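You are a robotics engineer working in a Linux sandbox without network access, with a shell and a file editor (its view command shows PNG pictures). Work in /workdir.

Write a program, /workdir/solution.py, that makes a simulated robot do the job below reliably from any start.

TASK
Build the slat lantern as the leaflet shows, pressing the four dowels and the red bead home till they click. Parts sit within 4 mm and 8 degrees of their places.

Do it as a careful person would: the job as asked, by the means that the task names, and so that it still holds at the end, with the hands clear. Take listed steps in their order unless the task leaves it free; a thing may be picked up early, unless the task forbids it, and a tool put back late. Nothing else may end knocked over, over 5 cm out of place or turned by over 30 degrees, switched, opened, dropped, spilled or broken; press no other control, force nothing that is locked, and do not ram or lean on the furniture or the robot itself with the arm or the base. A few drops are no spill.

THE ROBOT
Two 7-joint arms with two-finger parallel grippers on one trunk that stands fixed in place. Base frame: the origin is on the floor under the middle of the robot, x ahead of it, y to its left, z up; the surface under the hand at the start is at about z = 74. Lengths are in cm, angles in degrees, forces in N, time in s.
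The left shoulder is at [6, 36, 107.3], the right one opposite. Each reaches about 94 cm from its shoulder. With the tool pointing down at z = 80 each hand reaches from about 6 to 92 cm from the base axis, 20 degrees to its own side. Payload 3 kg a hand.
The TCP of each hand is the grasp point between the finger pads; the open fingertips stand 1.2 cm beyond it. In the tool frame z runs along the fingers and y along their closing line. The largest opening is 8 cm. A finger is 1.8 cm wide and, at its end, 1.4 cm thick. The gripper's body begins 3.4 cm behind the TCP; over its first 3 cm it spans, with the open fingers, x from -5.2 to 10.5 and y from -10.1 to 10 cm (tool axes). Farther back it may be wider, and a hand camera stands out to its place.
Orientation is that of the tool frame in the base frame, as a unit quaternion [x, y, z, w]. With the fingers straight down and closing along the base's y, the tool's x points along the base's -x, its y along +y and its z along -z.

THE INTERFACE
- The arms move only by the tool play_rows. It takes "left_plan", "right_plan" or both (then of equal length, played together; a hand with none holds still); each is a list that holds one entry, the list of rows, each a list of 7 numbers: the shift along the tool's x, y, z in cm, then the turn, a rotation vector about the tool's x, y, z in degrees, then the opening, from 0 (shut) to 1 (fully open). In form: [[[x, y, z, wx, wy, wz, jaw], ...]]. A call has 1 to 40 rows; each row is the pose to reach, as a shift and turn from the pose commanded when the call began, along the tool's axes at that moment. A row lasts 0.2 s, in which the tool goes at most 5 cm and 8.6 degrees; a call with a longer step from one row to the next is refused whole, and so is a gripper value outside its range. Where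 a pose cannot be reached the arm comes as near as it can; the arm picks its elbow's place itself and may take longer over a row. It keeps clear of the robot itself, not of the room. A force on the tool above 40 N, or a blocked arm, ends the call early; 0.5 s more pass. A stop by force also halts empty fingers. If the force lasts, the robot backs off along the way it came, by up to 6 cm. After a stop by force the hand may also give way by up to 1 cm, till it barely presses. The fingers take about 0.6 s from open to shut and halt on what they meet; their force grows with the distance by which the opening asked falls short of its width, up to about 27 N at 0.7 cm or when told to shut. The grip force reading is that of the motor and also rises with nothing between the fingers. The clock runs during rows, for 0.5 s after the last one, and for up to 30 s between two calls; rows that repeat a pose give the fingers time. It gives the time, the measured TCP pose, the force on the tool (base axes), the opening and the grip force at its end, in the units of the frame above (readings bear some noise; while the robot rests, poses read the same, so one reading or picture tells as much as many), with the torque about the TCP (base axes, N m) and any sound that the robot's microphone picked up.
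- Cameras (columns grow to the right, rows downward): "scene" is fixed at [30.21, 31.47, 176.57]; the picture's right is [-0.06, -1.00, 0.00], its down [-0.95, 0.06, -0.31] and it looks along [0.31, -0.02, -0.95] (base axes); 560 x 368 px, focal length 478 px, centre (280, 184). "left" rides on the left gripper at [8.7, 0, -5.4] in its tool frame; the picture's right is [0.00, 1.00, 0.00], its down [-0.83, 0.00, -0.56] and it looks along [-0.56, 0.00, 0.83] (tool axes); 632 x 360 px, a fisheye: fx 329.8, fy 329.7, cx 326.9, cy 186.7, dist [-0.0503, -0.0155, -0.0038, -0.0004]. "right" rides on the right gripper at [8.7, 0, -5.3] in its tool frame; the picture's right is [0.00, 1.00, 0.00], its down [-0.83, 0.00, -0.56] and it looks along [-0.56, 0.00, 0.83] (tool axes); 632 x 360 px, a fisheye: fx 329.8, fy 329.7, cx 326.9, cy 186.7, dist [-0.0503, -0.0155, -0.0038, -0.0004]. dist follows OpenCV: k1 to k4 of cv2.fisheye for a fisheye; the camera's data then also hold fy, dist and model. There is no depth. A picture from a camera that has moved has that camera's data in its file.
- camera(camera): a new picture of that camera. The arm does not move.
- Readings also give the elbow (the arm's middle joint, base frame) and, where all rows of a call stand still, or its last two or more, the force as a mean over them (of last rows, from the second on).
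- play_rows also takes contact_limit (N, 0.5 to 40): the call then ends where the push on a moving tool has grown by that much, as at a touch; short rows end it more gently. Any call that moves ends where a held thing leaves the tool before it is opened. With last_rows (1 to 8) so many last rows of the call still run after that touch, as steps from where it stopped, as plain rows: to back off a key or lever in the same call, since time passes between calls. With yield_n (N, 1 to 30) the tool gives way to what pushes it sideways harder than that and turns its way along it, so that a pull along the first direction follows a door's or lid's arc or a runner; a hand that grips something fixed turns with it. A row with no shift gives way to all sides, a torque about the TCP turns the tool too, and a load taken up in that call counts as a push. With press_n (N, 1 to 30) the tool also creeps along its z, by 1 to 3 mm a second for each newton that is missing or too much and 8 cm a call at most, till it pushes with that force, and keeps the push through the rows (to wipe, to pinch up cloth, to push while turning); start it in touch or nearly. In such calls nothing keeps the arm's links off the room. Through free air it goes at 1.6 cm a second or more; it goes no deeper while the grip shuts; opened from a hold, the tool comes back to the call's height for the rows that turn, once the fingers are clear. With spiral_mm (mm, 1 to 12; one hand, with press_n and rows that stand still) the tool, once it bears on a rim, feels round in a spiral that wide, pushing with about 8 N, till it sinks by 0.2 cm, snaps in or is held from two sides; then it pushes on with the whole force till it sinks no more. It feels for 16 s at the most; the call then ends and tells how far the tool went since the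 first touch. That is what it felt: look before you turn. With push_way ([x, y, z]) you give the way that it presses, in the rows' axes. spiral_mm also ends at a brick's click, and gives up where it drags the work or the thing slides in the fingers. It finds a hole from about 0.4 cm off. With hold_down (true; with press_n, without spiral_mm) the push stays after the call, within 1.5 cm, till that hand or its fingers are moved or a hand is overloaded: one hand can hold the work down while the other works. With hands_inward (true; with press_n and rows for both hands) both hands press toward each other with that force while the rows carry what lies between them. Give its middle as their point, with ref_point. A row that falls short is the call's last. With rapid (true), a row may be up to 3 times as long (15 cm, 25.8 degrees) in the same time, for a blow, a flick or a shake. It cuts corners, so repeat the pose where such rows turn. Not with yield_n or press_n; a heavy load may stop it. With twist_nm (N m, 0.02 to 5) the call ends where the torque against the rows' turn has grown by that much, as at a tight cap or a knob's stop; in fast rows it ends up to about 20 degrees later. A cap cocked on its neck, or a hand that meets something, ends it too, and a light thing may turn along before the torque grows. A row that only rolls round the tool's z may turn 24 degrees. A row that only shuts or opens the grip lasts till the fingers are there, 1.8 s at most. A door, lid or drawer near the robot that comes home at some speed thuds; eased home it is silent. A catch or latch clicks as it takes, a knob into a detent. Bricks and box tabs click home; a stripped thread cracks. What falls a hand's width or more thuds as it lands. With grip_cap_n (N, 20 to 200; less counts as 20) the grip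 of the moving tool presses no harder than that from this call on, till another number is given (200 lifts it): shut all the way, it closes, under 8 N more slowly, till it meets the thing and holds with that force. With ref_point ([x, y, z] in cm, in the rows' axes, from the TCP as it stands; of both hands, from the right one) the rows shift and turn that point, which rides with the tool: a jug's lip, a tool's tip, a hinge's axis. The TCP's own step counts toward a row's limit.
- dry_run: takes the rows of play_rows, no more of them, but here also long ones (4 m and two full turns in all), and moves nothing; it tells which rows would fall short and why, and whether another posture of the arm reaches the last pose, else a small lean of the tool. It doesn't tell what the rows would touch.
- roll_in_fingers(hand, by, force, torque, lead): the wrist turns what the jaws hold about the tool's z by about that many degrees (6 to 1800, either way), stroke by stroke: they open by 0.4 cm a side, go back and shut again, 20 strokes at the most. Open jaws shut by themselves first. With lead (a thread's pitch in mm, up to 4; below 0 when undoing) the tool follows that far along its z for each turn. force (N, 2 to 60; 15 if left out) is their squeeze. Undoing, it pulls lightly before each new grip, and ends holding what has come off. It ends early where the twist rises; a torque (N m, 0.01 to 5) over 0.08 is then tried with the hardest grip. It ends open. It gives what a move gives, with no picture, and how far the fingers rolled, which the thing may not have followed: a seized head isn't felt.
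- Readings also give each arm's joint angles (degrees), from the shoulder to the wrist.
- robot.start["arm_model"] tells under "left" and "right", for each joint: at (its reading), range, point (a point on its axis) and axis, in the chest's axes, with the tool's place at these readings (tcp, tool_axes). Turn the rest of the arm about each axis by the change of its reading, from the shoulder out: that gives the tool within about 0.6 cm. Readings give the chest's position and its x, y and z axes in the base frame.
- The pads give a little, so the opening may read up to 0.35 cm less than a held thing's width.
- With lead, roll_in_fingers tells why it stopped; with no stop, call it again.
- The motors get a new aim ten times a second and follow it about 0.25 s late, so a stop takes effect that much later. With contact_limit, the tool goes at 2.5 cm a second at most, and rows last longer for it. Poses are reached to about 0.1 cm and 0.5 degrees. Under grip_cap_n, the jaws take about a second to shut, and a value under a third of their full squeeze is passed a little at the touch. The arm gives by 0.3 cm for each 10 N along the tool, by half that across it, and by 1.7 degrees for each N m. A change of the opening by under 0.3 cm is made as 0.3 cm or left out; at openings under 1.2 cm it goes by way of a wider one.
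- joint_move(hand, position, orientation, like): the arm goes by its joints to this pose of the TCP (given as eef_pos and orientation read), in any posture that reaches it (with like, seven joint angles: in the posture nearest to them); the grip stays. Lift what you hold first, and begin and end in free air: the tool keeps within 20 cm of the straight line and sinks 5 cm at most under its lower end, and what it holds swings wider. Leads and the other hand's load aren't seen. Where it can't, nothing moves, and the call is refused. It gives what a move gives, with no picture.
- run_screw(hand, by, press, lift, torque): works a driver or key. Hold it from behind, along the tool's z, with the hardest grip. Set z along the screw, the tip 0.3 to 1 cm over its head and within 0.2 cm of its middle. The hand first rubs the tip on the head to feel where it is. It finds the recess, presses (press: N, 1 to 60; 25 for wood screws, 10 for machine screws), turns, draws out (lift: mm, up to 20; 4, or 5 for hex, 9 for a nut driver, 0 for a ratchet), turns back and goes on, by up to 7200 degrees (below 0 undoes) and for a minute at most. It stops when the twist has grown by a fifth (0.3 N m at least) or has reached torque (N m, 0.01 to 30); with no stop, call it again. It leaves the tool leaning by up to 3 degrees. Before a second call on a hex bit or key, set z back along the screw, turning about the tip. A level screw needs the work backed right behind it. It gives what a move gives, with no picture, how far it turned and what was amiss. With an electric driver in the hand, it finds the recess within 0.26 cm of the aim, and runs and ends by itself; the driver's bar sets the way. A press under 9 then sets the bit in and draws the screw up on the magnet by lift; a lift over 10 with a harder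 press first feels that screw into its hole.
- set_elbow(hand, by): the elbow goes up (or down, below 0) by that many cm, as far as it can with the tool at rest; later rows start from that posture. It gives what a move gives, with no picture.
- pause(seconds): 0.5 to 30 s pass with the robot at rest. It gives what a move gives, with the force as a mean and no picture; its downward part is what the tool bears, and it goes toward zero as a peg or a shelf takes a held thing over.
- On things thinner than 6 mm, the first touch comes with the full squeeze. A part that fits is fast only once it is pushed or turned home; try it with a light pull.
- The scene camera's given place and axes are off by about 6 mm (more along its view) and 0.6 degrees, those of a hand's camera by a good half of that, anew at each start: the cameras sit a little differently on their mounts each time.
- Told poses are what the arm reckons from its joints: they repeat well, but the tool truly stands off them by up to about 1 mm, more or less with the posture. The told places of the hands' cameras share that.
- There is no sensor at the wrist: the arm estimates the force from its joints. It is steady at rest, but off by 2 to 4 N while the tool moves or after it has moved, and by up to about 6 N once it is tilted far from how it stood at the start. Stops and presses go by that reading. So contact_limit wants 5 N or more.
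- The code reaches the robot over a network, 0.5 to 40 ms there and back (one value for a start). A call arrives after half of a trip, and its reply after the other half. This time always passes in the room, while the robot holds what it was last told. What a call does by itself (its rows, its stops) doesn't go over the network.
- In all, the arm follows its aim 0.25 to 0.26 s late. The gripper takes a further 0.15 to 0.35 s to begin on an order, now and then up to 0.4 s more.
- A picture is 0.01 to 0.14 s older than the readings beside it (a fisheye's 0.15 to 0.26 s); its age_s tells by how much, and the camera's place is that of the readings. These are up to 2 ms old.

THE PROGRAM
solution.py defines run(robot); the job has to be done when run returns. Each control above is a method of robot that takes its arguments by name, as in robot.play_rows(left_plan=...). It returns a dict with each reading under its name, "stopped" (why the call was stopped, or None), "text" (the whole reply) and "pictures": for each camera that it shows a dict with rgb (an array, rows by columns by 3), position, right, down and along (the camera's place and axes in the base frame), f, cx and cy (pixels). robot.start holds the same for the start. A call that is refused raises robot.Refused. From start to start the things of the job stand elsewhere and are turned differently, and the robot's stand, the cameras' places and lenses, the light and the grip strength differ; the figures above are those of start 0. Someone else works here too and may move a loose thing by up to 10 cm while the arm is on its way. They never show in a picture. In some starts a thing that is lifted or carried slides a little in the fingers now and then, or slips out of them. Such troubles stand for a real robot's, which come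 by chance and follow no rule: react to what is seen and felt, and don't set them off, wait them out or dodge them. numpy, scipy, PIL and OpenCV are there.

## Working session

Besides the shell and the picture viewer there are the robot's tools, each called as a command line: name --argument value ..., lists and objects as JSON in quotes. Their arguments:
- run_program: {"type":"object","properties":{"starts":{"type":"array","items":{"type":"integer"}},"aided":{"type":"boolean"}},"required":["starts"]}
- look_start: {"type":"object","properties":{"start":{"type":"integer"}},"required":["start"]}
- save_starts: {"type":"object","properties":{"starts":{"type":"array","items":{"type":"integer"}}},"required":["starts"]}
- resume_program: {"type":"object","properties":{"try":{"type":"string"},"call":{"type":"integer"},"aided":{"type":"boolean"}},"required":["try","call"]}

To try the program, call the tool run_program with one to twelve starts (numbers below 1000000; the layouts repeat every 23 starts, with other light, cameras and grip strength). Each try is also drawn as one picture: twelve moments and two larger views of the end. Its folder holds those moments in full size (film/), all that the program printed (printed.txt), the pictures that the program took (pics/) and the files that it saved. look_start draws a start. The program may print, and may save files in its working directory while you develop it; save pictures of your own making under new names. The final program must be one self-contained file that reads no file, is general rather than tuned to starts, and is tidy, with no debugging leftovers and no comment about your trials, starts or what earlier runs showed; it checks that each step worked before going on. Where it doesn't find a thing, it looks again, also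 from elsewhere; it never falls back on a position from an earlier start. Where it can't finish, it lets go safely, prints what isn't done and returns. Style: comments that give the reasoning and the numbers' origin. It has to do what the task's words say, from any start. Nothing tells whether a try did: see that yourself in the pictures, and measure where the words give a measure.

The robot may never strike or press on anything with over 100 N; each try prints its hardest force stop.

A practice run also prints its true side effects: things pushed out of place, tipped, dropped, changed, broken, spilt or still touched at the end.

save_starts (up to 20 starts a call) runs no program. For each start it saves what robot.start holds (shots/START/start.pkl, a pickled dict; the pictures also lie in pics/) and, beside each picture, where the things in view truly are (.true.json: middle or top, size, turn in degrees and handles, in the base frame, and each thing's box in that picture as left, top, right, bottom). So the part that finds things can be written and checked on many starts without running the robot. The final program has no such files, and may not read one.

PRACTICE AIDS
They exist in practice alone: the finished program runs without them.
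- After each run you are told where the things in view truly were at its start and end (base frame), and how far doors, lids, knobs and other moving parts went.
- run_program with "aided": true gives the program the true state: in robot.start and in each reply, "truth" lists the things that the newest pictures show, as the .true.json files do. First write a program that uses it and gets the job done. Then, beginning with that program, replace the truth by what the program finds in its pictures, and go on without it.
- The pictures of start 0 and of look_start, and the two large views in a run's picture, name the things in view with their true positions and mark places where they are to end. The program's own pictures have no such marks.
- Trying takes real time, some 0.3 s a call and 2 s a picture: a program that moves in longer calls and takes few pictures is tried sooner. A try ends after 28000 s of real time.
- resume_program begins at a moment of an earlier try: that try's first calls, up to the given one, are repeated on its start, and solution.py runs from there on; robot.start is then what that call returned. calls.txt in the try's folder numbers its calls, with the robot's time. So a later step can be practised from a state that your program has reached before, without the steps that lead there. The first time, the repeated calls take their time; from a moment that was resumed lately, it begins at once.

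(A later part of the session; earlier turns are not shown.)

```bash
cd /workdir && cat dev/parts/10_head.py dev/parts/20_shapes.py
```

```text
"""Builds the slat lantern of the leaflet.

The order is the leaflet's: tea light, shade, four dowels, five crosswise pairs of slats (red,
orange, yellow, green, blue), roof, bead. The left hand builds; the right hand fetches what lies
beyond the left one's reach and lends its camera for a second view.

Every part has a model of its shape. The models are fitted to the edges in the hands' pictures,
which gives the places of the parts on the table, in the fingers and on the lantern, and also the
small errors of the cameras' mounts. The same models, with those of the arms and the room, tell
which grips and ways are free.

Lengths are in cm, angles in degrees, forces in N; places are in the robot's base frame.
"""
import itertools
import re
from collections import namedtuple
from functools import cached_property, lru_cache

import cv2
import numpy as np
from scipy import ndimage
from scipy.optimize import least_squares
from scipy.spatial.transform import Rotation

# ---------------------------------------------------------------------------------------------
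# Measures. The table's height is given; the parts were measured in calibrated close-ups.
# ---------------------------------------------------------------------------------------------
TABLE = 74.0
BASE_SIDE, BASE_HIGH = 12.8, 2.4
RING_RADIUS, RING_HIGH = 2.5, 0.7
HOLE = 4.4  # the holes of base, slats and roof lie this far from the middle, along each side
SLAT_LONG, SLAT_WIDE, SLAT_HIGH = 11.2, 1.8, 1.45
DOWEL_RADIUS, DOWEL_LONG = 0.4, 10.2
DOWEL_SUNK = 1.8  # how deep a dowel that is home stands in the base
RACK_LONG, RACK_WIDE, RACK_HIGH = 15.2, 2.9, 2.35
RACK_PITCH, RACK_FLOOR = 4.0, 0.4
LIGHT_RADIUS, LIGHT_HIGH, FLAME_TOP = 1.9, 1.8, 3.5
SHADE_RADIUS, SHADE_HIGH = 2.95, 6.6
ROOF_SIDE, ROOF_HIGH = 11.2, 0.4
KNOB_RADIUS, KNOB_TOP, PIN_RADIUS, PIN_TOP = 1.0, 2.6, 0.25, 3.6
BEAD_RADIUS, BEAD_HIGH = 1.05, 2.0
LAYERS = ("red", "orange", "yellow", "green", "blue")

UP = np.array([0.0, 0.0, 1.0])
DOWN = np.diag([-1.0, 1.0, -1.0])  # the tool with its fingers down, its camera toward the robot


class Trouble(Exception):
    """A step that has not worked."""


def turn(axis, degrees):
    """The rotation matrix about "x", "y" or "z"."""
    c, s = np.cos(np.radians(degrees)), np.sin(np.radians(degrees))
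    return np.array({"x": [[1, 0, 0], [0, c, -s], [0, s, c]],
                     "y": [[c, 0, s], [0, 1, 0], [-s, 0, c]],
                     "z": [[c, -s, 0], [s, c, 0], [0, 0, 1]]}[axis])


def from_vector(degrees):
    return cv2.Rodrigues(np.radians(np.asarray(degrees, float)))[0]


def to_vector(rot):
    return Rotation.from_matrix(rot).as_rotvec(degrees=True)


def norm(v):
    return np.linalg.norm(v, axis=-1)


def unit(v):
    return v / (norm(v)[..., None] + 1e-12)


def wrap(degrees, period=360.0):
    return (degrees + period / 2) % period - period / 2


def heading(v):
    return np.degrees(np.arctan2(v[1], v[0]))


def angle_between(a, b):
    return np.degrees(np.arccos(np.clip(np.dot(unit(a), unit(b)), -1, 1)))


class Pose:
    """A place and an orientation. a @ b is the pose b, given in the frame of a."""

    def __init__(self, pos=(0, 0, 0), rot=np.eye(3)):
        self.pos, self.rot = np.array(pos, float), np.array(rot, float)

    def __matmul__(self, other):
        return Pose(self.pos + self.rot @ other.pos, self.rot @ other.rot)

    def inverse(self):
        return Pose(-self.rot.T @ self.pos, self.rot.T)

    def outward(self, points):
        return np.asarray(points, float) @ self.rot.T + self.pos

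    def inward(self, points):
        return (np.asarray(points, float) - self.pos) @ self.rot

    def shifted(self, by):
        return Pose(self.pos + by, self.rot)

    def lifted(self, by):
        return self.shifted(UP * by)

    def close_to(self, other):
        return norm(self.pos - other.pos) < 0.4 and norm(to_vector(self.rot.T @ other.rot)) < 2

    @property
    def yaw(self):
        return heading(self.rot[:, 0])

    @property
    def tilt(self):
        return angle_between(self.rot[:, 2], UP)


def standing(x, y, yaw=0.0, z=TABLE):
    return Pose([x, y, z], turn("z", yaw))



def tool(pos, yaw=0.0, pitch=0.0):
    """A pose of the tool. A pitch about its closing line lowers the camera and tilts its view up."""
    return Pose(pos, turn("z", yaw) @ turn("y", -pitch) @ DOWN)


def frame(pos, z, x):
    """The pose with this z axis whose x axis lies toward x."""
    z = unit(z)
    x = unit(x - z * np.dot(x, z))
    return Pose(pos, np.array([x, np.cross(z, x), z]).T)


def swing(a, b):
    """The shortest turn, as a rotation vector, that takes the direction a to the direction b."""
    return unit(np.cross(a, b)) * angle_between(a, b)
# ---------------------------------------------------------------------------------------------
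# Shapes: every thing is a few convex solids
# ---------------------------------------------------------------------------------------------
class Box:
    """A block between two corners. With a colour, its outline is looked for in pictures."""

    def __init__(self, low, high, colour=None):
        self.low, self.high = np.array(low, float), np.array(high, float)
        self.colour = colour
        self.corners = np.array(list(itertools.product(*zip(self.low, self.high))))

    def distance(self, points):
        over = np.maximum(self.low - points, points - self.high)
        return norm(np.maximum(over, 0)) + np.minimum(over.max(-1), 0)

    def crossing(self, eye, ways):
        """The stretch, as shares of each way from the eye, that lies within the solid."""
        ways = np.where(np.abs(ways) < 1e-9, 1e-9, ways)
        a, b = (self.low - eye) / ways, (self.high - eye) / ways
        return np.minimum(a, b).max(-1), np.maximum(a, b).min(-1)

    def ticks(self):
        """Marks along each axis, 0.5 cm apart, or wider on a large solid."""
        step = max(0.5, norm(self.high - self.low) / 22)
        return [np.linspace(a, b, int(np.ceil((b - a) / step)) + 1)
                for a, b in zip(self.low, self.high)]

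    @cached_property
    def skin(self):
        points = np.stack(np.meshgrid(*self.ticks()), -1).reshape(-1, 3)
        return points[self.distance(points) > -1e-6]


class Round(Box):
    """A convex body turned about z, from (height, radius) pairs; for distances, a cylinder."""

    def __init__(self, profile, colour=None):
        heights, radii = np.array(profile, float).T
        self.colour, self.radius = colour, radii.max()
        self.low = np.array([-self.radius, -self.radius, heights.min()])
        self.high = np.array([self.radius, self.radius, heights.max()])
        self.corners = np.vstack([circle(r, 48) + UP * z for z, r in profile])

    def distance(self, points):
        over = np.stack([norm(points[..., :2]) - self.radius,
                         np.maximum(self.low[2] - points[..., 2], points[..., 2] - self.high[2])], -1)
        return norm(np.maximum(over, 0)) + np.minimum(over.max(-1), 0)

    def crossing(self, eye, ways):
        enter, leave = Box.crossing(self, eye, ways)
        a, b = (ways[:, :2] ** 2).sum(1) + 1e-12, ways[:, :2] @ eye[:2]
        square = b * b - a * (eye[:2] @ eye[:2] - self.radius ** 2)
        root = np.sqrt(np.maximum(square, 0))
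        return np.maximum(enter, (-b - root) / a), np.minimum(leave, (-b + root) / a)

    @cached_property
    def skin(self):
        across, _, heights = self.ticks()
        return np.vstack([circle(self.radius, 3 * len(across)) + UP * z for z in heights])


def circle(radius, count):
    a = np.arange(count) * 2 * np.pi / count
    return np.stack([radius * np.cos(a), radius * np.sin(a), 0 * a], 1)


def block(long, wide, high, colour=None):
    return Box([-long / 2, -wide / 2, 0], [long / 2, wide / 2, high], colour)


def post(radius, low, high, colour=None):
    return Round([(low, radius), (high, radius)], colour)


# The solids of each kind of thing, about the middle of its foot. Dowel and bead have eased ends.
SOLIDS = {
    "base": [block(BASE_SIDE, BASE_SIDE, BASE_HIGH, "brown"),
             post(RING_RADIUS, BASE_HIGH, BASE_HIGH + RING_HIGH)],
    "tea light": [post(LIGHT_RADIUS, 0, LIGHT_HIGH),
                  post(LIGHT_RADIUS, LIGHT_HIGH - 0.01, LIGHT_HIGH, "white"),
                  post(0.35, LIGHT_HIGH, FLAME_TOP)],
    "shade": [post(SHADE_RADIUS, 0, SHADE_HIGH, "glass")],
    "rack": [block(RACK_LONG, RACK_WIDE, RACK_HIGH, "wood")],
    "dowel": [Round([(0, 0.3), (0.1, DOWEL_RADIUS), (DOWEL_LONG - 0.1, DOWEL_RADIUS),
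                     (DOWEL_LONG, 0.3)], "wood")],
    "roof": [block(ROOF_SIDE, ROOF_SIDE, ROOF_HIGH, "wood"),
             post(KNOB_RADIUS, ROOF_HIGH, KNOB_TOP), post(PIN_RADIUS, KNOB_TOP, PIN_TOP)],
    "bead": [Round([(0, 0.65), (0.2, 0.9), (0.5, 1.02), (1.0, BEAD_RADIUS), (1.4, 1.0),
                    (1.75, 0.82), (BEAD_HIGH, 0.45)], "red")],
    **{colour + " slat": [block(SLAT_LONG, SLAT_WIDE, SLAT_HIGH, colour)] for colour in LAYERS},
}


class Thing:
    """A part or a piece of the room, where it is believed to be."""

    def __init__(self, name, pose, solids=None):
        self.name, self.pose = name, pose
        self.solids = SOLIDS[name] if solids is None else solids
        self.low = np.min([s.low for s in self.solids], 0)
        self.high = np.max([s.high for s in self.solids], 0)
        self.centre, self.reach = (self.low + self.high) / 2, norm(self.high - self.low) / 2
        self.kind = name.split()[-1]

    @property
    def is_round(self):
        return isinstance(self.solids[0], Round)

    def at(self, pose):
        return Thing(self.name, pose, self.solids)

    @property
    def middle(self):
        return self.pose.outward(self.centre)

    def corners(self):
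        return self.pose.outward(np.vstack([s.corners for s in self.solids]))

    def skin(self):
        """Points on the surface."""
        return self.pose.outward(np.vstack([s.skin for s in self.solids]))

    def distance(self, points):
        own = self.pose.inward(points)
        return np.min([s.distance(own) for s in self.solids], 0)

    def hides(self, eye, points, depth=0.25):
        """Which points lie at least depth behind the thing's surface, seen from the eye."""
        eye, hidden = self.pose.inward(eye), np.zeros(len(points), bool)
        ways = self.pose.inward(points) - eye
        for solid in self.solids:
            enter, leave = solid.crossing(eye, ways)
            hidden |= (np.minimum(leave, 1) - np.maximum(enter, 0)) * norm(ways) > depth
        return hidden


class Seated(Thing):
    """A part that sits on another thing, at a place in that one's frame, and moves with it."""

    def __init__(self, name, holder, place):
        self.holder = holder
        super().__init__(name, holder.pose @ place)

    @property
    def pose(self):
        return self.holder.pose @ self.place

    @pose.setter
    def pose(self, pose):
        self.place = self.holder.pose.inverse() @ pose


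# The hand in the tool frame, from the given measures and from its outline as the other hand's
# camera sees it: body, the small box on its back, camera, camera's stalk, wrist, wrist's knob.
TIP = 1.15  # the fingertips stand this far beyond the TCP
HAND = [Box([-2.1, -10.15, -12.5], [2.1, 10.1, -3.4]), Box([-5.3, -1.8, -8.2], [-2, 1.8, -4.4]),
        Box([7.2, -1.7, -8.4], [11.1, 1.7, -4.9]), Box([2, -0.7, -10], [7.5, 0.7, -7]),
        post(4.5, -29, -9.5), Box([-3, 0, -15.5], [3, 9.2, -11])]


@lru_cache(maxsize=256)
def fingers(width, fat=0.0):
    """Both fingers at an opening: the pad's end, the slanting part and the thick root."""
    solids = []
    for half, inner, outer, back, front in ((0.9, 0.0, 1.4, -1.0, TIP), (1.0, 0.5, 2.1, -1.8, -0.9),
                                            (1.1, 0.7, 2.7, -3.5, -1.6)):
        for side in (1, -1):
            ys = sorted((side * (width / 2 + inner - fat), side * (width / 2 + outer + fat)))
            solids.append(Box([-half - fat, ys[0], back], [half + fat, ys[1], front + fat]))
    return solids


LEAFLET_WIDE, LEAFLET_HIGH, LEAFLET_LEAN = 42.6, 30.3, 27.0  # an A3 board on a folded stand
TABLE_DEEP = 50.0
OWN_WIDE = 74.1  # farther than this from the table's left edge lies another kit, which is left alone
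WALL_GAP = 3.0  # between the table's left edge and the wall


def leaflet(foot):
    half = LEAFLET_WIDE / 2
    return Thing("leaflet", foot @ Pose(rot=turn("y", LEAFLET_LEAN)),
                 [Box([0, -half, 0], [2, half, LEAFLET_HIGH])])


class Room:
    """All that is not a part, from the table's near left corner and the middle of the leaflet's foot."""

    def __init__(self, corner, foot):
        def piece(name, origin, low, high):
            return Thing(name, origin, [Box(low, high)])

        self.corner, self.foot, self.leaflet = corner, foot, leaflet(foot)
        half = LEAFLET_WIDE / 2
        self.table = piece("table", corner, [-0.5, -200, -10], [100, 0.5, 0])
        self.furniture = [
            self.table, self.leaflet, leaflet(corner @ Pose([31.2, -102.5, 0])),
            piece("stand", foot, [1, -half, 0], [19, half, 2]),
            piece("stand", foot, [6, -half, 0], [19, half, 11]),
            piece("stand", foot, [12, -half, 0], [19, half, 22]),
            piece("wall", corner, [-120, WALL_GAP, -80], [100, 50, 150]),
            piece("wall", corner, [TABLE_DEEP + 1, -200, -80], [100, 50, 150]),
            piece("door frame", corner, [-2.2, WALL_GAP - 1.8, -80], [3.5, WALL_GAP, 150]),
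            piece("door handle", corner, [-22, WALL_GAP - 7, 25.5], [-7, WALL_GAP, 30]),
            piece("other kit", corner, [4, -79, 0], [15.5, -OWN_WIDE, 3.3]),
            piece("other kit", corner, [18.5, -79, 0], [28.7, -OWN_WIDE, 5]),
            piece("other kit", corner, [2.5, -92, 0], [31, -82, 5]),
            piece("other kit", corner, [2.5, -140, 0], [31, -92, 10])]

    def on_table(self, points, inset=0.0):
        """Which points lie over the part of the table that belongs to this job."""
        own, behind = self.corner.inward(points), self.foot.inward(points)
        return ((own[..., 0] > inset) & (own[..., 0] < TABLE_DEEP - inset)
                & (own[..., 1] < -inset) & (own[..., 1] > inset - OWN_WIDE)
                & ((behind[..., 0] < -inset) | (np.abs(behind[..., 1]) > LEAFLET_WIDE / 2 + inset)))


class Space:
    """What a hand has to keep clear of: loose things as points, large ones as solids."""

    def __init__(self, loose, large):
        self.loose, self.large = list(loose), list(large)
        skins = [t.skin() for t in self.loose]
        self.points = np.vstack(skins + [np.zeros((0, 3))])
        self.owners = np.repeat(np.arange(len(skins)), [len(s) for s in skins])

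    def touched(self, body, margin):
        """The things that a body comes nearer to than margin."""
        own = body.pose.inward(self.points)
        near = np.flatnonzero(((own > body.low - margin) & (own < body.high + margin)).all(1))
        found = set()
        if len(near):
            owners = self.owners[near[body.distance(self.points[near]) < margin]]
            found = {self.loose[i] for i in set(owners)}
        close = [t for t in self.large if t.distance(body.middle) < body.reach + margin]
        if close:
            skin = body.skin()
            found |= {t for t in close if t.distance(skin).min() < margin}
        return found
```

```bash
cd /workdir && cat dev/parts/30_vision.py dev/parts/40_arms.py
```

```text
# ---------------------------------------------------------------------------------------------
# Pictures
# ---------------------------------------------------------------------------------------------
# Hue (degrees) and saturation of each material once the table has been balanced to grey. The
# ranges are wide enough for shaded sides and for highlights, where the red channel clips.
COLOURS = {"red": ((-20, 10), (0.42, 2)), "orange": ((12, 37), (0.59, 2)),
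           "yellow": ((38, 70), (0.54, 2)), "green": ((105, 165), (0.28, 2)),
           "glass": ((90, 165), (0.17, 2)), "blue": ((205, 250), (0.24, 2)),
           "brown": ((7, 28), (0.22, 0.66)), "wood": ((25, 100), (0.13, 0.64)),
           "dull": ((-999, 999), (-1, 0.25))}


class Camera:
    """What is learnt about a hand's camera: its mount's error and its colour cast."""

    def __init__(self):
        self.mount = np.zeros(6)  # a shift and a turn, in the camera's own axes
        self.grey = None


def sample(image, pixels):
    """The image's values at pixels of any shape (..., 2); zero outside."""
    flat = np.asarray(pixels, np.float32).reshape(-1, 2)
    padded = np.vstack([flat, np.zeros((-len(flat) % 512, 2), np.float32)]).reshape(-1, 512, 2)
    values = cv2.remap(image, padded, None, cv2.INTER_LINEAR).reshape(-1, *image.shape[2:])
    return values[:len(flat)].reshape(*np.shape(pixels)[:-1], *image.shape[2:])


class View:
    """A picture of a hand's fisheye camera. hands are the grippers, which may hide things."""

    def __init__(self, picture, camera, hands=()):
        self.camera, self.hands = camera, list(hands)
        self.rgb = cv2.GaussianBlur(picture["rgb"].astype(np.float32), (0, 0), 0.6)
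        axes = np.array([picture["right"], picture["down"], picture["along"]], float).T
        self.told = Pose(picture["position"], Rotation.from_matrix(axes).as_matrix())
        self.focal = np.array([picture["f"], picture["fy"]])
        self.centre = np.array([picture["cx"], picture["cy"]])
        self.lens = np.array(picture["dist"], float)
        self.maps = {}
        if camera.grey is None:
            camera.grey = self.table_colour()

    @property
    def pose(self):
        mount = self.camera.mount
        return self.told @ Pose(mount[:3], from_vector(mount[3:]))

    def project(self, points):
        """The pixels of points, by OpenCV's fisheye model; far outside for those behind."""
        own = self.pose.inward(points)
        off = norm(own[..., :2]) + 1e-9
        angle = np.arctan2(off, own[..., 2])
        bent = np.where(angle < 1.3, angle * np.polyval([*self.lens[::-1], 1], angle ** 2), 9.0)
        return self.centre + self.focal * own[..., :2] * (bent / off)[..., None]

    def shows(self, points, things=(), border=3):
        """Which points lie in the picture (within the lens' bright circle) and are not hidden."""
        pixels, eye = self.project(points), self.pose.pos
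        size = np.array(self.rgb.shape[1::-1])
        seen = ((pixels > border) & (pixels < size - 1 - border)).all(-1)
        seen &= norm((pixels - self.centre) / self.focal) < 0.93
        for thing in [*self.hands, *things]:
            if seen.any():
                seen[seen] = ~thing.hides(eye, points[seen])
        return seen

    def table_colour(self):
        """The colour of the table, which fills most of a picture taken from high above it."""
        spots = np.mgrid[-14:15, -20:21, 0:1].reshape(3, -1).T.astype(float)
        ahead = self.told.rot[:, 2]
        spots += self.told.pos + ahead * (TABLE - self.told.pos[2]) / ahead[2]
        colours = sample(self.rgb, self.project(spots[self.shows(spots)]))
        bright = colours.max(1)
        colours = colours[(colours.min(1) > 0.64 * bright) & (bright < 250) & (bright > 60)]
        return np.median(colours / colours[:, 1:2], 0).astype(np.float32)

    def colour(self, name):
        """How well each pixel has a colour, from 0 to 1. White is judged by contrast alone."""
        if "hsv" not in self.maps:
            self.maps["hsv"] = cv2.cvtColor(self.rgb / self.camera.grey / 255, cv2.COLOR_RGB2HSV)
        if name not in self.maps:
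            hue, strength, value = cv2.split(self.maps["hsv"])
            if name == "white":
                self.maps[name] = 4 * np.log(self.rgb[..., 1:].mean(-1) + 10)
            else:
                (h0, h1), (s0, s1) = COLOURS[name]
                hue = np.where(hue > 300, hue - 360, hue)
                self.maps[name] = (np.clip(np.minimum(hue - h0, h1 - hue) / 4 + 0.5, 0, 1)
                                   * np.clip(np.minimum(strength - s0, s1 - strength) / 0.08 + 0.5, 0, 1)
                                   * np.clip(value / 0.04 - 0.5, 0, 1)).astype(np.float32)
        return self.maps[name]


# ---------------------------------------------------------------------------------------------
# Fitting a model to the edges in pictures
# ---------------------------------------------------------------------------------------------
def outline(solid, pose, view, spacing=5.0):
    """Points on a solid's outline, in its own frame, and the outline's outward normals in the picture."""
    eye = pose.inward(view.pose.pos)
    rays = unit(solid.corners - eye)
    ahead = unit(rays.mean(0))
    across = unit(np.cross(ahead, np.eye(3)[np.argmin(np.abs(ahead))]))
    flat = rays @ np.array([across, np.cross(ahead, across)]).T / np.maximum(rays @ ahead, 0.02)[:, None]
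    ring = solid.corners[cv2.convexHull((flat * 1000).astype(np.float32), returnPoints=False)[:, 0]]
    ring = np.vstack([ring, ring[:1]])
    rays = unit(ring - eye)
    run = np.r_[0, np.cumsum(norm(np.diff(rays, axis=0)))] * view.focal[0]
    count = int(np.clip(run[-1] / spacing, 28, 160))
    marks = (np.arange(count) + 0.5) * run[-1] / count
    points, before, after = (np.stack([np.interp(marks + d, run, ring[:, i]) for i in range(3)], 1)
                             for d in (0, -1.5, 1.5))
    here, back, forth = (view.project(pose.outward(p)) for p in (points, before, after))
    along = unit(forth - back)
    normals = np.stack([along[:, 1], -along[:, 0]], 1)
    inward = view.project(pose.outward(points + 0.01 * ((solid.low + solid.high) / 2 - points))) - here
    normals *= -np.sign((normals * inward).sum(1))[:, None]
    straight = (unit(forth - here) * unit(here - back)).sum(1) > 0.9  # corners are blurred away
    return points[straight], normals[straight]


class Edges:
    """Where a thing's outline is found in one view, within reach (cm) of where it is expected."""

    def __init__(self, thing, view, reach, others=()):
        self.thing, self.view = thing, view
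        found = [self.search(s, reach, others) for s in thing.solids if s.colour]
        self.expected = sum(f[0] for f in found)
        self.points, self.normals, self.pixels = (np.vstack([f[i] for f in found]) for i in (1, 2, 3))

    def search(self, solid, reach, others):
        view, pose = self.view, self.thing.pose
        points, normals = outline(solid, pose, view)
        own = [s for s in self.thing.solids if s is not solid and s.low[2] >= solid.high[2] - 1e-6]
        hiding = [t for t in others if t is not self.thing]
        seen = view.shows(pose.outward(points), hiding + ([Thing("rest", pose, own)] if own else []))
        points, normals = points[seen], normals[seen]
        if len(points) == 0:
            return 0, points, normals, normals
        places = pose.outward(points)
        pixels = view.project(places)
        span = np.clip(reach * view.focal[0] / norm(places - view.pose.pos), 2.0, 40.0)
        steps = np.arange(-np.ceil(span.max()) - 4, np.ceil(span.max()) + 4.1, 0.5)
        lines = pixels[:, None] + steps[:, None] * normals[:, None]
        # First the step from the thing's colour to another one, the nearest of equal ones.
        step = np.r_[np.ones(5), np.zeros(3), -np.ones(5)] / 5
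        fall = ndimage.correlate1d(sample(view.colour(solid.colour), lines), step, axis=1, mode="nearest")
        near = np.abs(steps) / span[:, None]
        best = np.argmax(np.where(near <= 1, np.minimum(fall, 1) * (1 - 0.35 * near), -1), 1)
        rows = np.arange(len(points))
        good = fall[rows, best] > 0.35
        # Then, to a fraction of a pixel, the steepest change of the picture itself next to it.
        side = np.stack([normals[:, 1], -normals[:, 0]], 1)[:, None]
        rgb = sum(sample(view.rgb, lines + k * side) for k in (-1, 0, 1))
        slope = norm(ndimage.gaussian_filter1d(rgb, 1.3, axis=1, order=1))
        peak = np.argmax(np.where(np.abs(steps - steps[best][:, None]) <= 2.0, slope, -1), 1)
        a, b, c = (slope[rows, peak + k] for k in (-1, 0, 1))
        good &= (b >= a) & (b >= c)
        offset = steps[peak] + 0.25 * np.clip((a - c) / np.minimum(a - 2 * b + c, -1e-6), -1, 1)
        pixels = pixels + offset[:, None] * normals
        return len(points), points[good], normals[good], pixels[good]

    def errors(self):
        """How far, in pixels, the model's outline lies outside the edges found."""
        model = self.view.project(self.thing.pose.outward(self.points))
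        return ((model - self.pixels) * self.normals).sum(1)


# How far a pose may be off, for its shifts and its turns about the thing's own axes (0: fixed).
ON_TABLE = (3, 3, 0, 0, 0, 30)
ROUND = (3, 3, 0, 0, 0, 0)
MOUNT = (0.3, 0.3, 0.5, 0.35, 0.35, 0.35)  # the given errors of a camera's mount


def adjust(edges, freedom, cameras=(), start=None):
    """Moves things (and cameras' mounts) so that the models' outlines lie on the edges.

    freedom gives for each thing how far it may be off the pose in start. Edges count as good to
    half a pixel, and those far off count little.
    """
    things = list(freedom)
    start = start or {t: t.pose for t in things}
    scales = np.array([freedom[t] for t in things] + [MOUNT] * len(cameras), float).reshape(-1, 6)
    free = scales > 0
    now = np.zeros(scales.shape)
    for i, thing in enumerate(things):
        pivot = Pose(thing.centre)
        change = (start[thing] @ pivot).inverse() @ thing.pose @ pivot
        now[i] = np.r_[change.pos, to_vector(change.rot)]
    for i, camera in enumerate(cameras):
        now[len(things) + i] = camera.mount

    def errors(x):
        now[free] = x * scales[free]
        for thing, row in zip(things, now):
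            thing.pose = (start[thing] @ Pose(thing.centre + row[:3], from_vector(row[3:]))
                          @ Pose(-thing.centre))
        for camera, row in zip(cameras, now[len(things):]):
            camera.mount = row.copy()
        off = np.concatenate([e.errors() for e in edges]) / 0.5
        return np.r_[np.sign(off) * np.sqrt(soft ** 2 * np.log1p((off / soft) ** 2)), x]

    # Edges count fully up to the typical error, so that a model that is far off is still drawn in.
    off = np.concatenate([e.errors() for e in edges])
    soft = max(1.5, 2 * np.percentile(np.abs(off), 60)) if len(off) else 1.5
    result = least_squares(errors, now[free] / scales[free], method="lm", max_nfev=8 * (free.sum() + 1),
                           diff_step=None, xtol=1e-4, ftol=1e-4)
    errors(result.x)


def agreement(edges):
    """The share of the expected outline that was found within 1.5 pixels (or 0.6 mm, close up)."""
    hits = 0
    for e in edges:
        near = e.view.focal[0] * 0.06 / norm(e.thing.pose.outward(e.points) - e.view.pose.pos)
        hits += (np.abs(e.errors()) < np.maximum(near, 1.5)).sum()
    return hits / max(sum(e.expected for e in edges), 12)


def fit(thing, views, freedom, others=(), reaches=(0.8, 0.4, 0.2), riders=()):
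    """Fits a thing, with parts seated on it, to views, searching ever closer; gives the agreement."""
    def edges(reach):
        return [Edges(t, view, reach, others) for t in (thing, *riders) for view in views]

    start = {thing: thing.pose}
    for reach in reaches:
        found = edges(reach)
        if sum(len(e.points) for e in found) < 8:
            return 0.0
        adjust(found, {thing: freedom}, start=start)
    return agreement(edges(0.2))
# ---------------------------------------------------------------------------------------------
# The arms
# ---------------------------------------------------------------------------------------------
# From the arm's model: the wrist joint lies 20.7 behind the TCP and 8.8 off the tool's axis, on
# the shoulder's side. Upper arm and forearm span 71.9 when straight; at 71 the elbow still bends
# by 18 degrees.
WRIST_BACK, WRIST_OFF = 20.7, 8.8
UPPER_ARM, FOREARM, STRETCH = 32.66, 39.28, 71.0
# The last joint goes from -209 to 119. Near its ends the arm swings its elbow out, toward the wall.
ROLL_MIDDLE, ROLL_PLAY = -45.0, 140.0
ROW_TURN = 7.5  # of the 8.6 degrees that a row may turn


class Arm:
    """One arm: its readings, its shape and its moves. load is what it holds, in the tool frame."""

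    def __init__(self, robot, side):
        self.robot, self.side = robot, side
        self.sign = 1 if side == "left" else -1
        self.shoulder = np.array([6.0, 36.0 * self.sign, 107.3])
        self.camera, self.load, self.jaw = Camera(), None, 1.0
        # The wrist's housing stands out by 12.5 toward the other arm and by 6.5 on the outer side.
        low, high = sorted((6.5 * self.sign, -12.5 * self.sign))
        self.wrist_shape = [Box([-6, low, -6], [6, high, 6])]
        self.forearm_shape = [Box([-5, low, 5], [5, high, 28])]
        self.note(robot.start)

    def note(self, reply):
        def reading(name):
            return np.array(reply[f"{self.side}_{name}"], float)

        self.pose = Pose(reading("eef_pos"), Rotation.from_quat(reading("orientation")).as_matrix())
        self.width, self.force = float(reading("width")), reading("wrist_force")
        self.joints, self.elbow = reading("joint angles"), reading("elbow")
        self.text = reply["text"]

    # --- geometry ---
    def wrist(self, pose):
        """The frame of the wrist joint: z along the tool, x toward the shoulder."""
        on_axis = frame(pose.outward([0, 0, -WRIST_BACK]), pose.rot[:, 2], self.shoulder - pose.pos)
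        return on_axis @ Pose([WRIST_OFF, 0, 0])

    def roll(self, pose):
        """The last joint's angle at a pose, from the middle of its range."""
        own = self.wrist(pose).rot.T @ pose.rot[:, 0]
        return wrap(-self.sign * heading(own) - ROLL_MIDDLE)

    def spare(self, pose):
        """How much farther the arm could stretch than it has to."""
        return STRETCH - norm(self.wrist(pose).pos - self.shoulder)

    def reaches(self, pose):
        return self.spare(pose) >= 0 and abs(self.roll(pose)) <= ROLL_PLAY

    def drawn_in(self, pose):
        """The pose, shifted toward the shoulder as far as it takes to reach it."""
        while self.spare(pose) < 0:
            pose = pose.shifted(0.5 * unit((self.shoulder - pose.pos) * [1, 1, 0]))
        return pose

    def body(self, pose):
        """Hand, wrist and forearm at a pose, with the elbow up."""
        wrist = self.wrist(pose)
        chord = frame(wrist.pos, self.shoulder - wrist.pos, UP)
        span = norm(self.shoulder - wrist.pos)
        rise = np.arccos(min((FOREARM ** 2 + span ** 2 - UPPER_ARM ** 2) / (2 * FOREARM * span), 1))
        forearm = chord @ Pose(rot=turn("y", np.degrees(rise)))
        return [Thing("hand", pose, HAND), Thing("wrist", wrist, self.wrist_shape),
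                Thing("forearm", forearm, self.forearm_shape)]

    def finger_pair(self, pose=None, width=None, fat=0.0):
        width = self.width if width is None else width
        return Thing("fingers", pose or self.pose, fingers(round(width, 1), fat))

    def carried(self, pose=None):
        return self.load.at((pose or self.pose) @ self.load.pose)

    def line(self, start, goal, pace):
        """Poses from start to goal, pace apart, with half steps at both ends.

        The turn about the vertical goes the way round that the last joint allows.
        """
        leans = [swing(-UP, p.rot[:, 2]) for p in (start, goal)]
        yaws = []
        for pose, lean in zip((start, goal), leans):
            middle = heading(pose.pos - self.shoulder) + self.sign * ROLL_MIDDLE
            yaws.append(middle + wrap(heading((from_vector(-lean) @ pose.rot @ DOWN)[:, 0]) - middle))
        turned = abs(yaws[1] - yaws[0]) + norm(leans[1] - leans[0])
        count = int(np.ceil(max(norm(goal.pos - start.pos) / pace, turned / ROW_TURN, 1)))
        shares = [*((np.arange(count) + 0.5) / count), 1.0]
        return [Pose(start.pos + s * (goal.pos - start.pos),
                     from_vector(leans[0] + s * (leans[1] - leans[0]))
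                     @ turn("z", yaws[0] + s * (yaws[1] - yaws[0])) @ DOWN) for s in shares]

    # --- moves ---
    def play(self, poses, **options):
        """Goes through poses; gives the reason of a stop, or None.

        Rows are reckoned from the measured pose: in free air it is the commanded one, and after a
        stop or a press it is all that is known.
        """
        while poses:
            back, rows = self.pose.inverse(), []
            for pose in poses[:40]:
                step = back @ pose
                rows.append([*map(float, step.pos), *map(float, to_vector(step.rot)), self.jaw])
                if norm(rows[-1][3:6]) > 165:  # a rotation vector flips over at 180 degrees
                    break
            poses = poses[len(rows):]
            reply = self.robot.play_rows(**{self.side + "_plan": [rows]}, **options)
            self.note(reply)
            if reply["stopped"]:
                return reply["stopped"]
        return None

    def move(self, *goals, pace=3.5, settle=0, **options):
        """Goes along straight lines; settle is a number of rows to stand still for at the end."""
        poses = [self.pose]
        for goal in goals:
            poses += self.line(poses[-1], goal, pace)
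        return self.play(poses[1:] + poses[-1:] * settle, **options)

    def set_fingers(self, width, **options):
        """Opens to a width; 0 shuts them."""
        self.jaw = float(np.clip(width / 8, 0, 1))
        self.play([self.pose] * 3, **options)

    def picture(self):
        return self.robot.camera(camera=self.side)["pictures"][self.side]
```

```bash
cd /workdir && cat dev/parts/50_finding.py dev/parts/60_bench.py
```

```text
# ---------------------------------------------------------------------------------------------
# Finding things
# ---------------------------------------------------------------------------------------------
def find_leaflet(views):
    """The middle of the leaflet's foot: where its border is brightest against its surroundings."""
    def border(inset):
        half, up = LEAFLET_WIDE / 2 - inset, np.linspace(2, 14, 9)
        sides = [np.stack([0 * up, 0 * up + y, up], 1) for y in (-half, half)]
        foot = [[0, y, inset] for y in np.linspace(-19, 19, 18)]
        return leaflet(Pose()).pose.outward(np.vstack([*sides, foot]))

    def contrast(feet, inset):
        total, count = 0, 0
        for view in views:
            inner, outer = (feet[:, None] + border(d) for d in (inset, -inset))
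            seen = (view.shows(inner.reshape(-1, 3)) & view.shows(outer.reshape(-1, 3))).reshape(len(feet), -1)
            white = view.colour("white")
            rise = sample(white, view.project(inner)) - sample(white, view.project(outer))
            total, count = total + (np.clip(rise, -1, 1) * seen).sum(1), count + seen.sum(1)
        return total / np.maximum(count, 24)

    # The first search covers all places from which the parts in front of it could be reached.
    best = np.array([82.0, 16.0, TABLE])
    for long, wide, step in ((14, 24, 0.7), (1, 1, 0.1)):
        feet = best + np.mgrid[-long:long:step, -wide:wide:step, 0:1].reshape(3, -1).T
        scores = contrast(feet, max(step, 0.3))
        best = feet[np.argmax(scores)]
    return Pose(best) if scores.max() > 0.3 else None


def find_room(views):
    """The room, from the leaflet and from the two edges of the table that lie near it."""
    foot = find_leaflet(views)
    if foot is None:
        return None

    def edge(lines, across):
        """The line along which the brightness steps most steadily, away from coloured things."""
        steps = 0
        for view in views:
            sides = [view.project(lines + d * np.array(across)) for d in (-0.25, 0.25, -0.9, 0.9)]
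            white = [sample(view.colour("white"), side) for side in sides]
            step = white[0] - white[1] - (white[2] - white[3]) * 0.25 / 0.9  # less a shadow's even slope
            step *= np.min([sample(view.colour("dull"), side) for side in sides], 0)
            step *= view.shows(lines.reshape(-1, 3), [leaflet(foot)], 8).reshape(step.shape)
            steps = steps + np.abs(np.clip(step, -0.1, 0.1).mean(1)) + np.abs(np.median(step, 1))
        return lines[np.argmax(steps), 0]

    side = foot.outward(np.mgrid[-26:16:0.5, 28:44:0.1, 0:1].transpose(2, 1, 3, 0)[:, :, 0])
    front = foot.outward(np.mgrid[-38:-25:0.1, -15:25:0.5, 0:1].transpose(1, 2, 3, 0)[:, :, 0])
    return Room(standing(edge(front, [1, 0, 0])[0], edge(side, [0, 1, 0])[1]), foot)


# How each kind is sought from above: its colour, the height at which it is cut, and the length
# and width of that cut (no width: a disc). Of the shade, which is clear, only the rim is sure to show.
LOOKS = {"base": ("brown", BASE_HIGH, BASE_SIDE, BASE_SIDE),
         "roof": ("wood", ROOF_HIGH, ROOF_SIDE, ROOF_SIDE),
         "rack": ("wood", RACK_HIGH, RACK_LONG, RACK_WIDE),
         "shade": ("glass", SHADE_HIGH, 2 * SHADE_RADIUS, None),
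         **{c + " slat": (c, SLAT_HIGH, SLAT_LONG, SLAT_WIDE) for c in LAYERS},
         "tea light": ("white", LIGHT_HIGH, 2 * LIGHT_RADIUS, None),
         "bead": ("red", SLAT_HIGH, 2 * BEAD_RADIUS, None)}
CELL = 1 / 3


def stencil(long, wide, yaw, hollow):
    """A filter that gives the mean within a shape less the mean over a band around it."""
    half = int((np.hypot(long, wide or 0) / 2 + 1.5) / CELL)
    points = np.mgrid[-half:half + 1, -half:half + 1, 0:1].transpose(1, 2, 3, 0)[:, :, 0] * CELL
    shape = block(long, wide, 99) if wide else post(long / 2, 0, 99)
    out = shape.distance(points @ turn("z", yaw) + 50 * UP)
    inside, band = np.clip(0.5 - out / CELL, 0, 1), (out > 0.35) & (out < 1.2)
    inside *= (out > -0.35) | (not hollow)
    return (inside / inside.sum() - band / band.sum()).astype(np.float32)


class Overview:
    """The table as seen from above, put together from several views."""

    def __init__(self, views, room):
        self.views, self.room, self.cuts = views, room, {}
        cells = np.mgrid[-3:TABLE_DEEP + 2:CELL, -OWN_WIDE - 3:3:CELL, 0:1]
        self.grid = room.corner.outward(cells.transpose(1, 2, 3, 0)[:, :, 0])

    def sheet(self, colour, height):
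        """The colour's map on a level plane; near and steep views count most."""
        if height not in self.cuts:
            points, cut = self.grid.reshape(-1, 3) + height * UP, []
            for view in self.views:
                ray = view.pose.pos - points
                weight = view.shows(points, [self.room.leaflet]) * (ray[:, 2] / norm(ray) ** 2) ** 2
                cut.append((view.project(points), weight))
            self.cuts[height] = cut
        total = sum(weight * sample(view.colour(colour), pixels)
                    for view, (pixels, weight) in zip(self.views, self.cuts[height]))
        weights = sum(weight for _, weight in self.cuts[height])
        sheet = np.where(weights > 0, total / (weights + 1e-12), np.median(total / (weights + 1e-12)))
        return sheet.reshape(self.grid.shape[:2]).astype(np.float32)

    def guesses(self, name, known):
        """Likely poses of a kind of thing, the best first, away from the known things."""
        colour, height, long, wide = LOOKS[name]
        sheet = self.sheet(colour, height)
        yaws = np.arange(0, 90 if wide == long else 180, 5) if wide else [0]
        scores = np.array([cv2.filter2D(sheet, -1, stencil(long, wide, yaw, name == "shade"))
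                           for yaw in yaws])
        score = scores.max(0) * self.room.on_table(self.grid, 0.3)
        for thing in known:
            score[thing.distance(self.grid + 0.2 * UP) < 0.5] = 0
        for _ in range(6):
            cell = np.unravel_index(np.argmax(score), score.shape)
            if score[cell] < 0.22:
                return
            guess = Thing(name, standing(*self.grid[cell][:2], yaws[np.argmax(scores[:, cell[0], cell[1]])]))
            yield guess
            score[guess.distance(self.grid + 0.2 * UP) < 0.8] = 0


def best_views(thing, views, others, count=5):
    """The nearest views that show much of a thing."""
    def shown(view):
        return view.shows(thing.skin()[::7], [t for t in others if t is not thing]).mean() > 0.45

    return sorted(filter(shown, views), key=lambda v: norm(v.pose.pos - thing.middle))[:count]


def freedom_of(thing):
    """How a thing that stands on the table can be out of place."""
    return ROUND if thing.is_round else ON_TABLE


def has_flame(light, views):
    """Tells the tea light from other bright spots."""
    flame = light.pose.outward([[0, 0, z] for z in (2.1, 2.4, 2.7)])
    return np.mean([sample(v.colour("dull"), v.project(flame)).mean() for v in views]) < 0.5


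def find(names, views, room, known=(), count=5):
    """Seeks one thing for each of the names and fits it to count views; gives those found."""
    overview, found = Overview(views, room), []
    for name in (n for n in LOOKS if n in names):
        wanted = names.count(name)
        for guess in overview.guesses(name, [*known, *found]):
            others = [*known, *found, room.leaflet]
            seen_in = best_views(guess, views, others, count)
            if not seen_in or fit(guess, seen_in, freedom_of(guess), others, (1.0, 0.5, 0.3)) < 0.45:
                continue
            if any(t.distance(guess.middle) < 0.3 for t in [*known, *found]):
                continue
            if name == "tea light" and not has_flame(guess, seen_in):
                continue
            found.append(guess)
            wanted -= 1
            if not wanted:
                break
    return found


def is_mark(name):
    """Things with long, sharp edges serve as marks for the calibration."""
    return name.split()[-1] in ("base", "roof", "slat")


def calibrate(views, things):
    """Fits the cameras' mounts, together with the marks, to views from several sides."""
    marks = [t for t in things if is_mark(t.name)]
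    cameras = list({id(v.camera): v.camera for v in views}.values())
    for reach in (0.8, 0.4, 0.25):
        edges = [Edges(t, v, reach, things) for t in marks for v in views
                 if norm(t.middle - v.pose.pos) < 38]
        adjust(edges, {t: ON_TABLE for t in marks}, cameras)
# ---------------------------------------------------------------------------------------------
# The bench: what lies where, and how the hands get about
# ---------------------------------------------------------------------------------------------
# Clearances. Things are known to about 0.15 cm, the room and the hand's own shape to about 0.4.
FINGER_ROOM, BODY_ROOM, TRAVEL_ROOM = 0.15, 0.55, 0.7
TOUCH = 10.0  # a push that counts as a touch; the force reading is off by up to 6 N

# Where the hands look from, as seen from the table's near left corner: x, y, z, yaw, pitch. The
# yaws differ widely because only a turn about the vertical shows how a camera sits in its mount.
LOOKOUTS = {"left": [(6, -16, 23, 0, 0), (20, -14, 28, 0, -10), (18, -30, 21, -70, 0),
                     (16, -36, 20, 0, 0), (18, -42, 21, 55, 0), (8, -52, 25, -15, 0)],
            "right": [(6, -64, 26, 0, 0), (24, -68, 28, 0, -5), (12, -50, 22, 55, 0),
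                      (14, -58, 23, -30, 0)]}
KIT = ["base", "roof", "rack", "shade", "tea light", "bead"] + [c + " slat" for c in LAYERS] * 2


class Bench:
    def __init__(self, robot):
        self.robot = robot
        self.left, self.right = Arm(robot, "left"), Arm(robot, "right")
        self.room = None
        self.loose = []  # what stands on the table
        self.seated = []  # what sits in the rack or on the base

    def other(self, arm):
        return self.right if arm is self.left else self.left

    @property
    def things(self):
        return self.loose + self.seated

    def named(self, name):
        return [t for t in self.loose if t.name == name]

    def on(self, holder):
        return [t for t in self.seated if t.holder is holder]

    # --- getting about ---
    def space(self, arm=None, without=()):
        """What is in the way; with an arm, the other arm too."""
        large = list(self.room.furniture)
        if arm:
            other = self.other(arm)
            large += [*other.body(other.pose), other.finger_pair()]
        return Space([t for t in self.things if t not in without], large)

    @staticmethod
    def in_way(arm, space, pose, width=None, load=None, room=None):
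        """The things that the arm comes too near to at a pose; room is the clearance for all of it."""
        found = space.touched(arm.finger_pair(pose, width), room or FINGER_ROOM)
        for body in arm.body(pose):
            found |= space.touched(body, room or BODY_ROOM)
        if load:
            found |= space.touched(load.at(pose @ load.pose), room or FINGER_ROOM)
        return found

    def ways(self, arm, goal):
        """Ways to a goal: over the top, ever higher, straight or by a place with room to turn in."""
        top = max(arm.pose.pos[2], goal.pos[2])
        for height in (top, top + 3, top + 7, top + 12):
            first, last = (arm.drawn_in(Pose([*p.pos[:2], height], p.rot)) for p in (arm.pose, goal))
            yield [first, last, goal]
            middle = self.room.corner.inward((first.pos + last.pos) / 2)
            for x, y in ((middle[0], -18), (12, -18), (8, -26)):
                via = self.room.corner.outward([min(x, middle[0]), min(y, middle[1]), middle[2]])
                yield [first, *(arm.drawn_in(Pose(via, p.rot)) for p in (first, last)), last, goal]

    def route(self, arm, goal):
        """A free way to a goal, or None. What the hand is near to already mustn't come nearer."""
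        space = self.space(arm)
        if not arm.reaches(goal):
            return None
        near = set().union(*(self.in_way(arm, space, pose, load=arm.load, room=TRAVEL_ROOM)
                             for pose in (arm.pose, goal)))

        def free(pose):
            found = self.in_way(arm, space, pose, load=arm.load, room=TRAVEL_ROOM)
            return (arm.spare(pose) > -0.5 and found <= near
                    and not (found and self.in_way(arm, space, pose, load=arm.load, room=0.1)))

        for way in self.ways(arm, goal):
            way = [b for a, b in zip([arm.pose] + way, way) if b is goal or not a.close_to(b)]
            if all(free(pose) for a, b in zip([arm.pose] + way, way) for pose in arm.line(a, b, 1.4)):
                return way
        return None

    def travel(self, arm, goal):
        """Takes a hand to a goal in free air and lets it come to rest there."""
        way = self.route(arm, goal)
        if way is None:
            self.park(self.other(arm))
            way = self.route(arm, goal)
        if way is None:
            raise Trouble(f"there is no free way for the {arm.side} hand")
        stopped = arm.move(*way, settle=2)
        if stopped:
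            raise Trouble(f"the {arm.side} hand was stopped on its way ({stopped})")
        if not arm.pose.close_to(goal):
            raise Trouble(f"the {arm.side} hand fell short of its goal")

    def park(self, arm):
        """Takes a hand out of the other one's way, to the front of its own shoulder."""
        spot = tool([52, 34 if arm is self.left else -42, TABLE + 27])
        way = None if arm.pose.close_to(spot) else self.route(arm, spot)
        if way:
            arm.move(*way, pace=4.5)

    # --- looking ---
    def look(self, arm):
        other = self.other(arm)
        hands = [arm.finger_pair(fat=0.15), other.finger_pair(fat=0.3), *other.body(other.pose)]
        return View(arm.picture(), arm.camera, hands)

    def tour(self):
        """Pictures of the whole table, from all lookouts that can be got to."""
        views = []
        for arm in (self.left, self.right):
            for x, y, z, yaw, pitch in LOOKOUTS[arm.side]:
                spot = arm.drawn_in(self.room.corner @ tool([x, y, z], yaw, pitch))
                if self.route(arm, spot):
                    self.travel(arm, spot)
                    views.append(self.look(arm))
            self.park(arm)
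        return views

    def survey(self):
        """Finds the room and the kit, and calibrates the cameras on it."""
        # Nothing is known yet but that the hands start in free air, high over the table's front.
        self.right.move(tool([52, -42, TABLE + 29]))
        for y, pitch in ((22, 8), (12, 15), (30, 15)):
            self.left.move(tool([56, y, TABLE + 31], 0, pitch), settle=2)
            first = self.look(self.left)
            self.room = find_room([first])
            if self.room:
                break
        else:
            raise Trouble("the leaflet isn't to be seen")
        views = [first] + self.tour()
        self.room = find_room(views) or self.room
        # Until the cameras are calibrated their views disagree, so each mark is sought in one alone.
        calibrate(views, find([n for n in KIT if is_mark(n)], views, self.room, count=1))
        self.room = find_room(views) or self.room
        self.loose = find(KIT, views, self.room)
        calibrate(views, self.loose)
        for thing in self.loose:
            fit(thing, best_views(thing, views, self.things), freedom_of(thing), self.things, (0.3,))
        for rack in self.named("rack"):
            self.seated += [Seated("dowel", rack, Pose([k * RACK_PITCH, 0, RACK_FLOOR]))
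                            for k in (-1.5, -0.5, 0.5, 1.5)]
```

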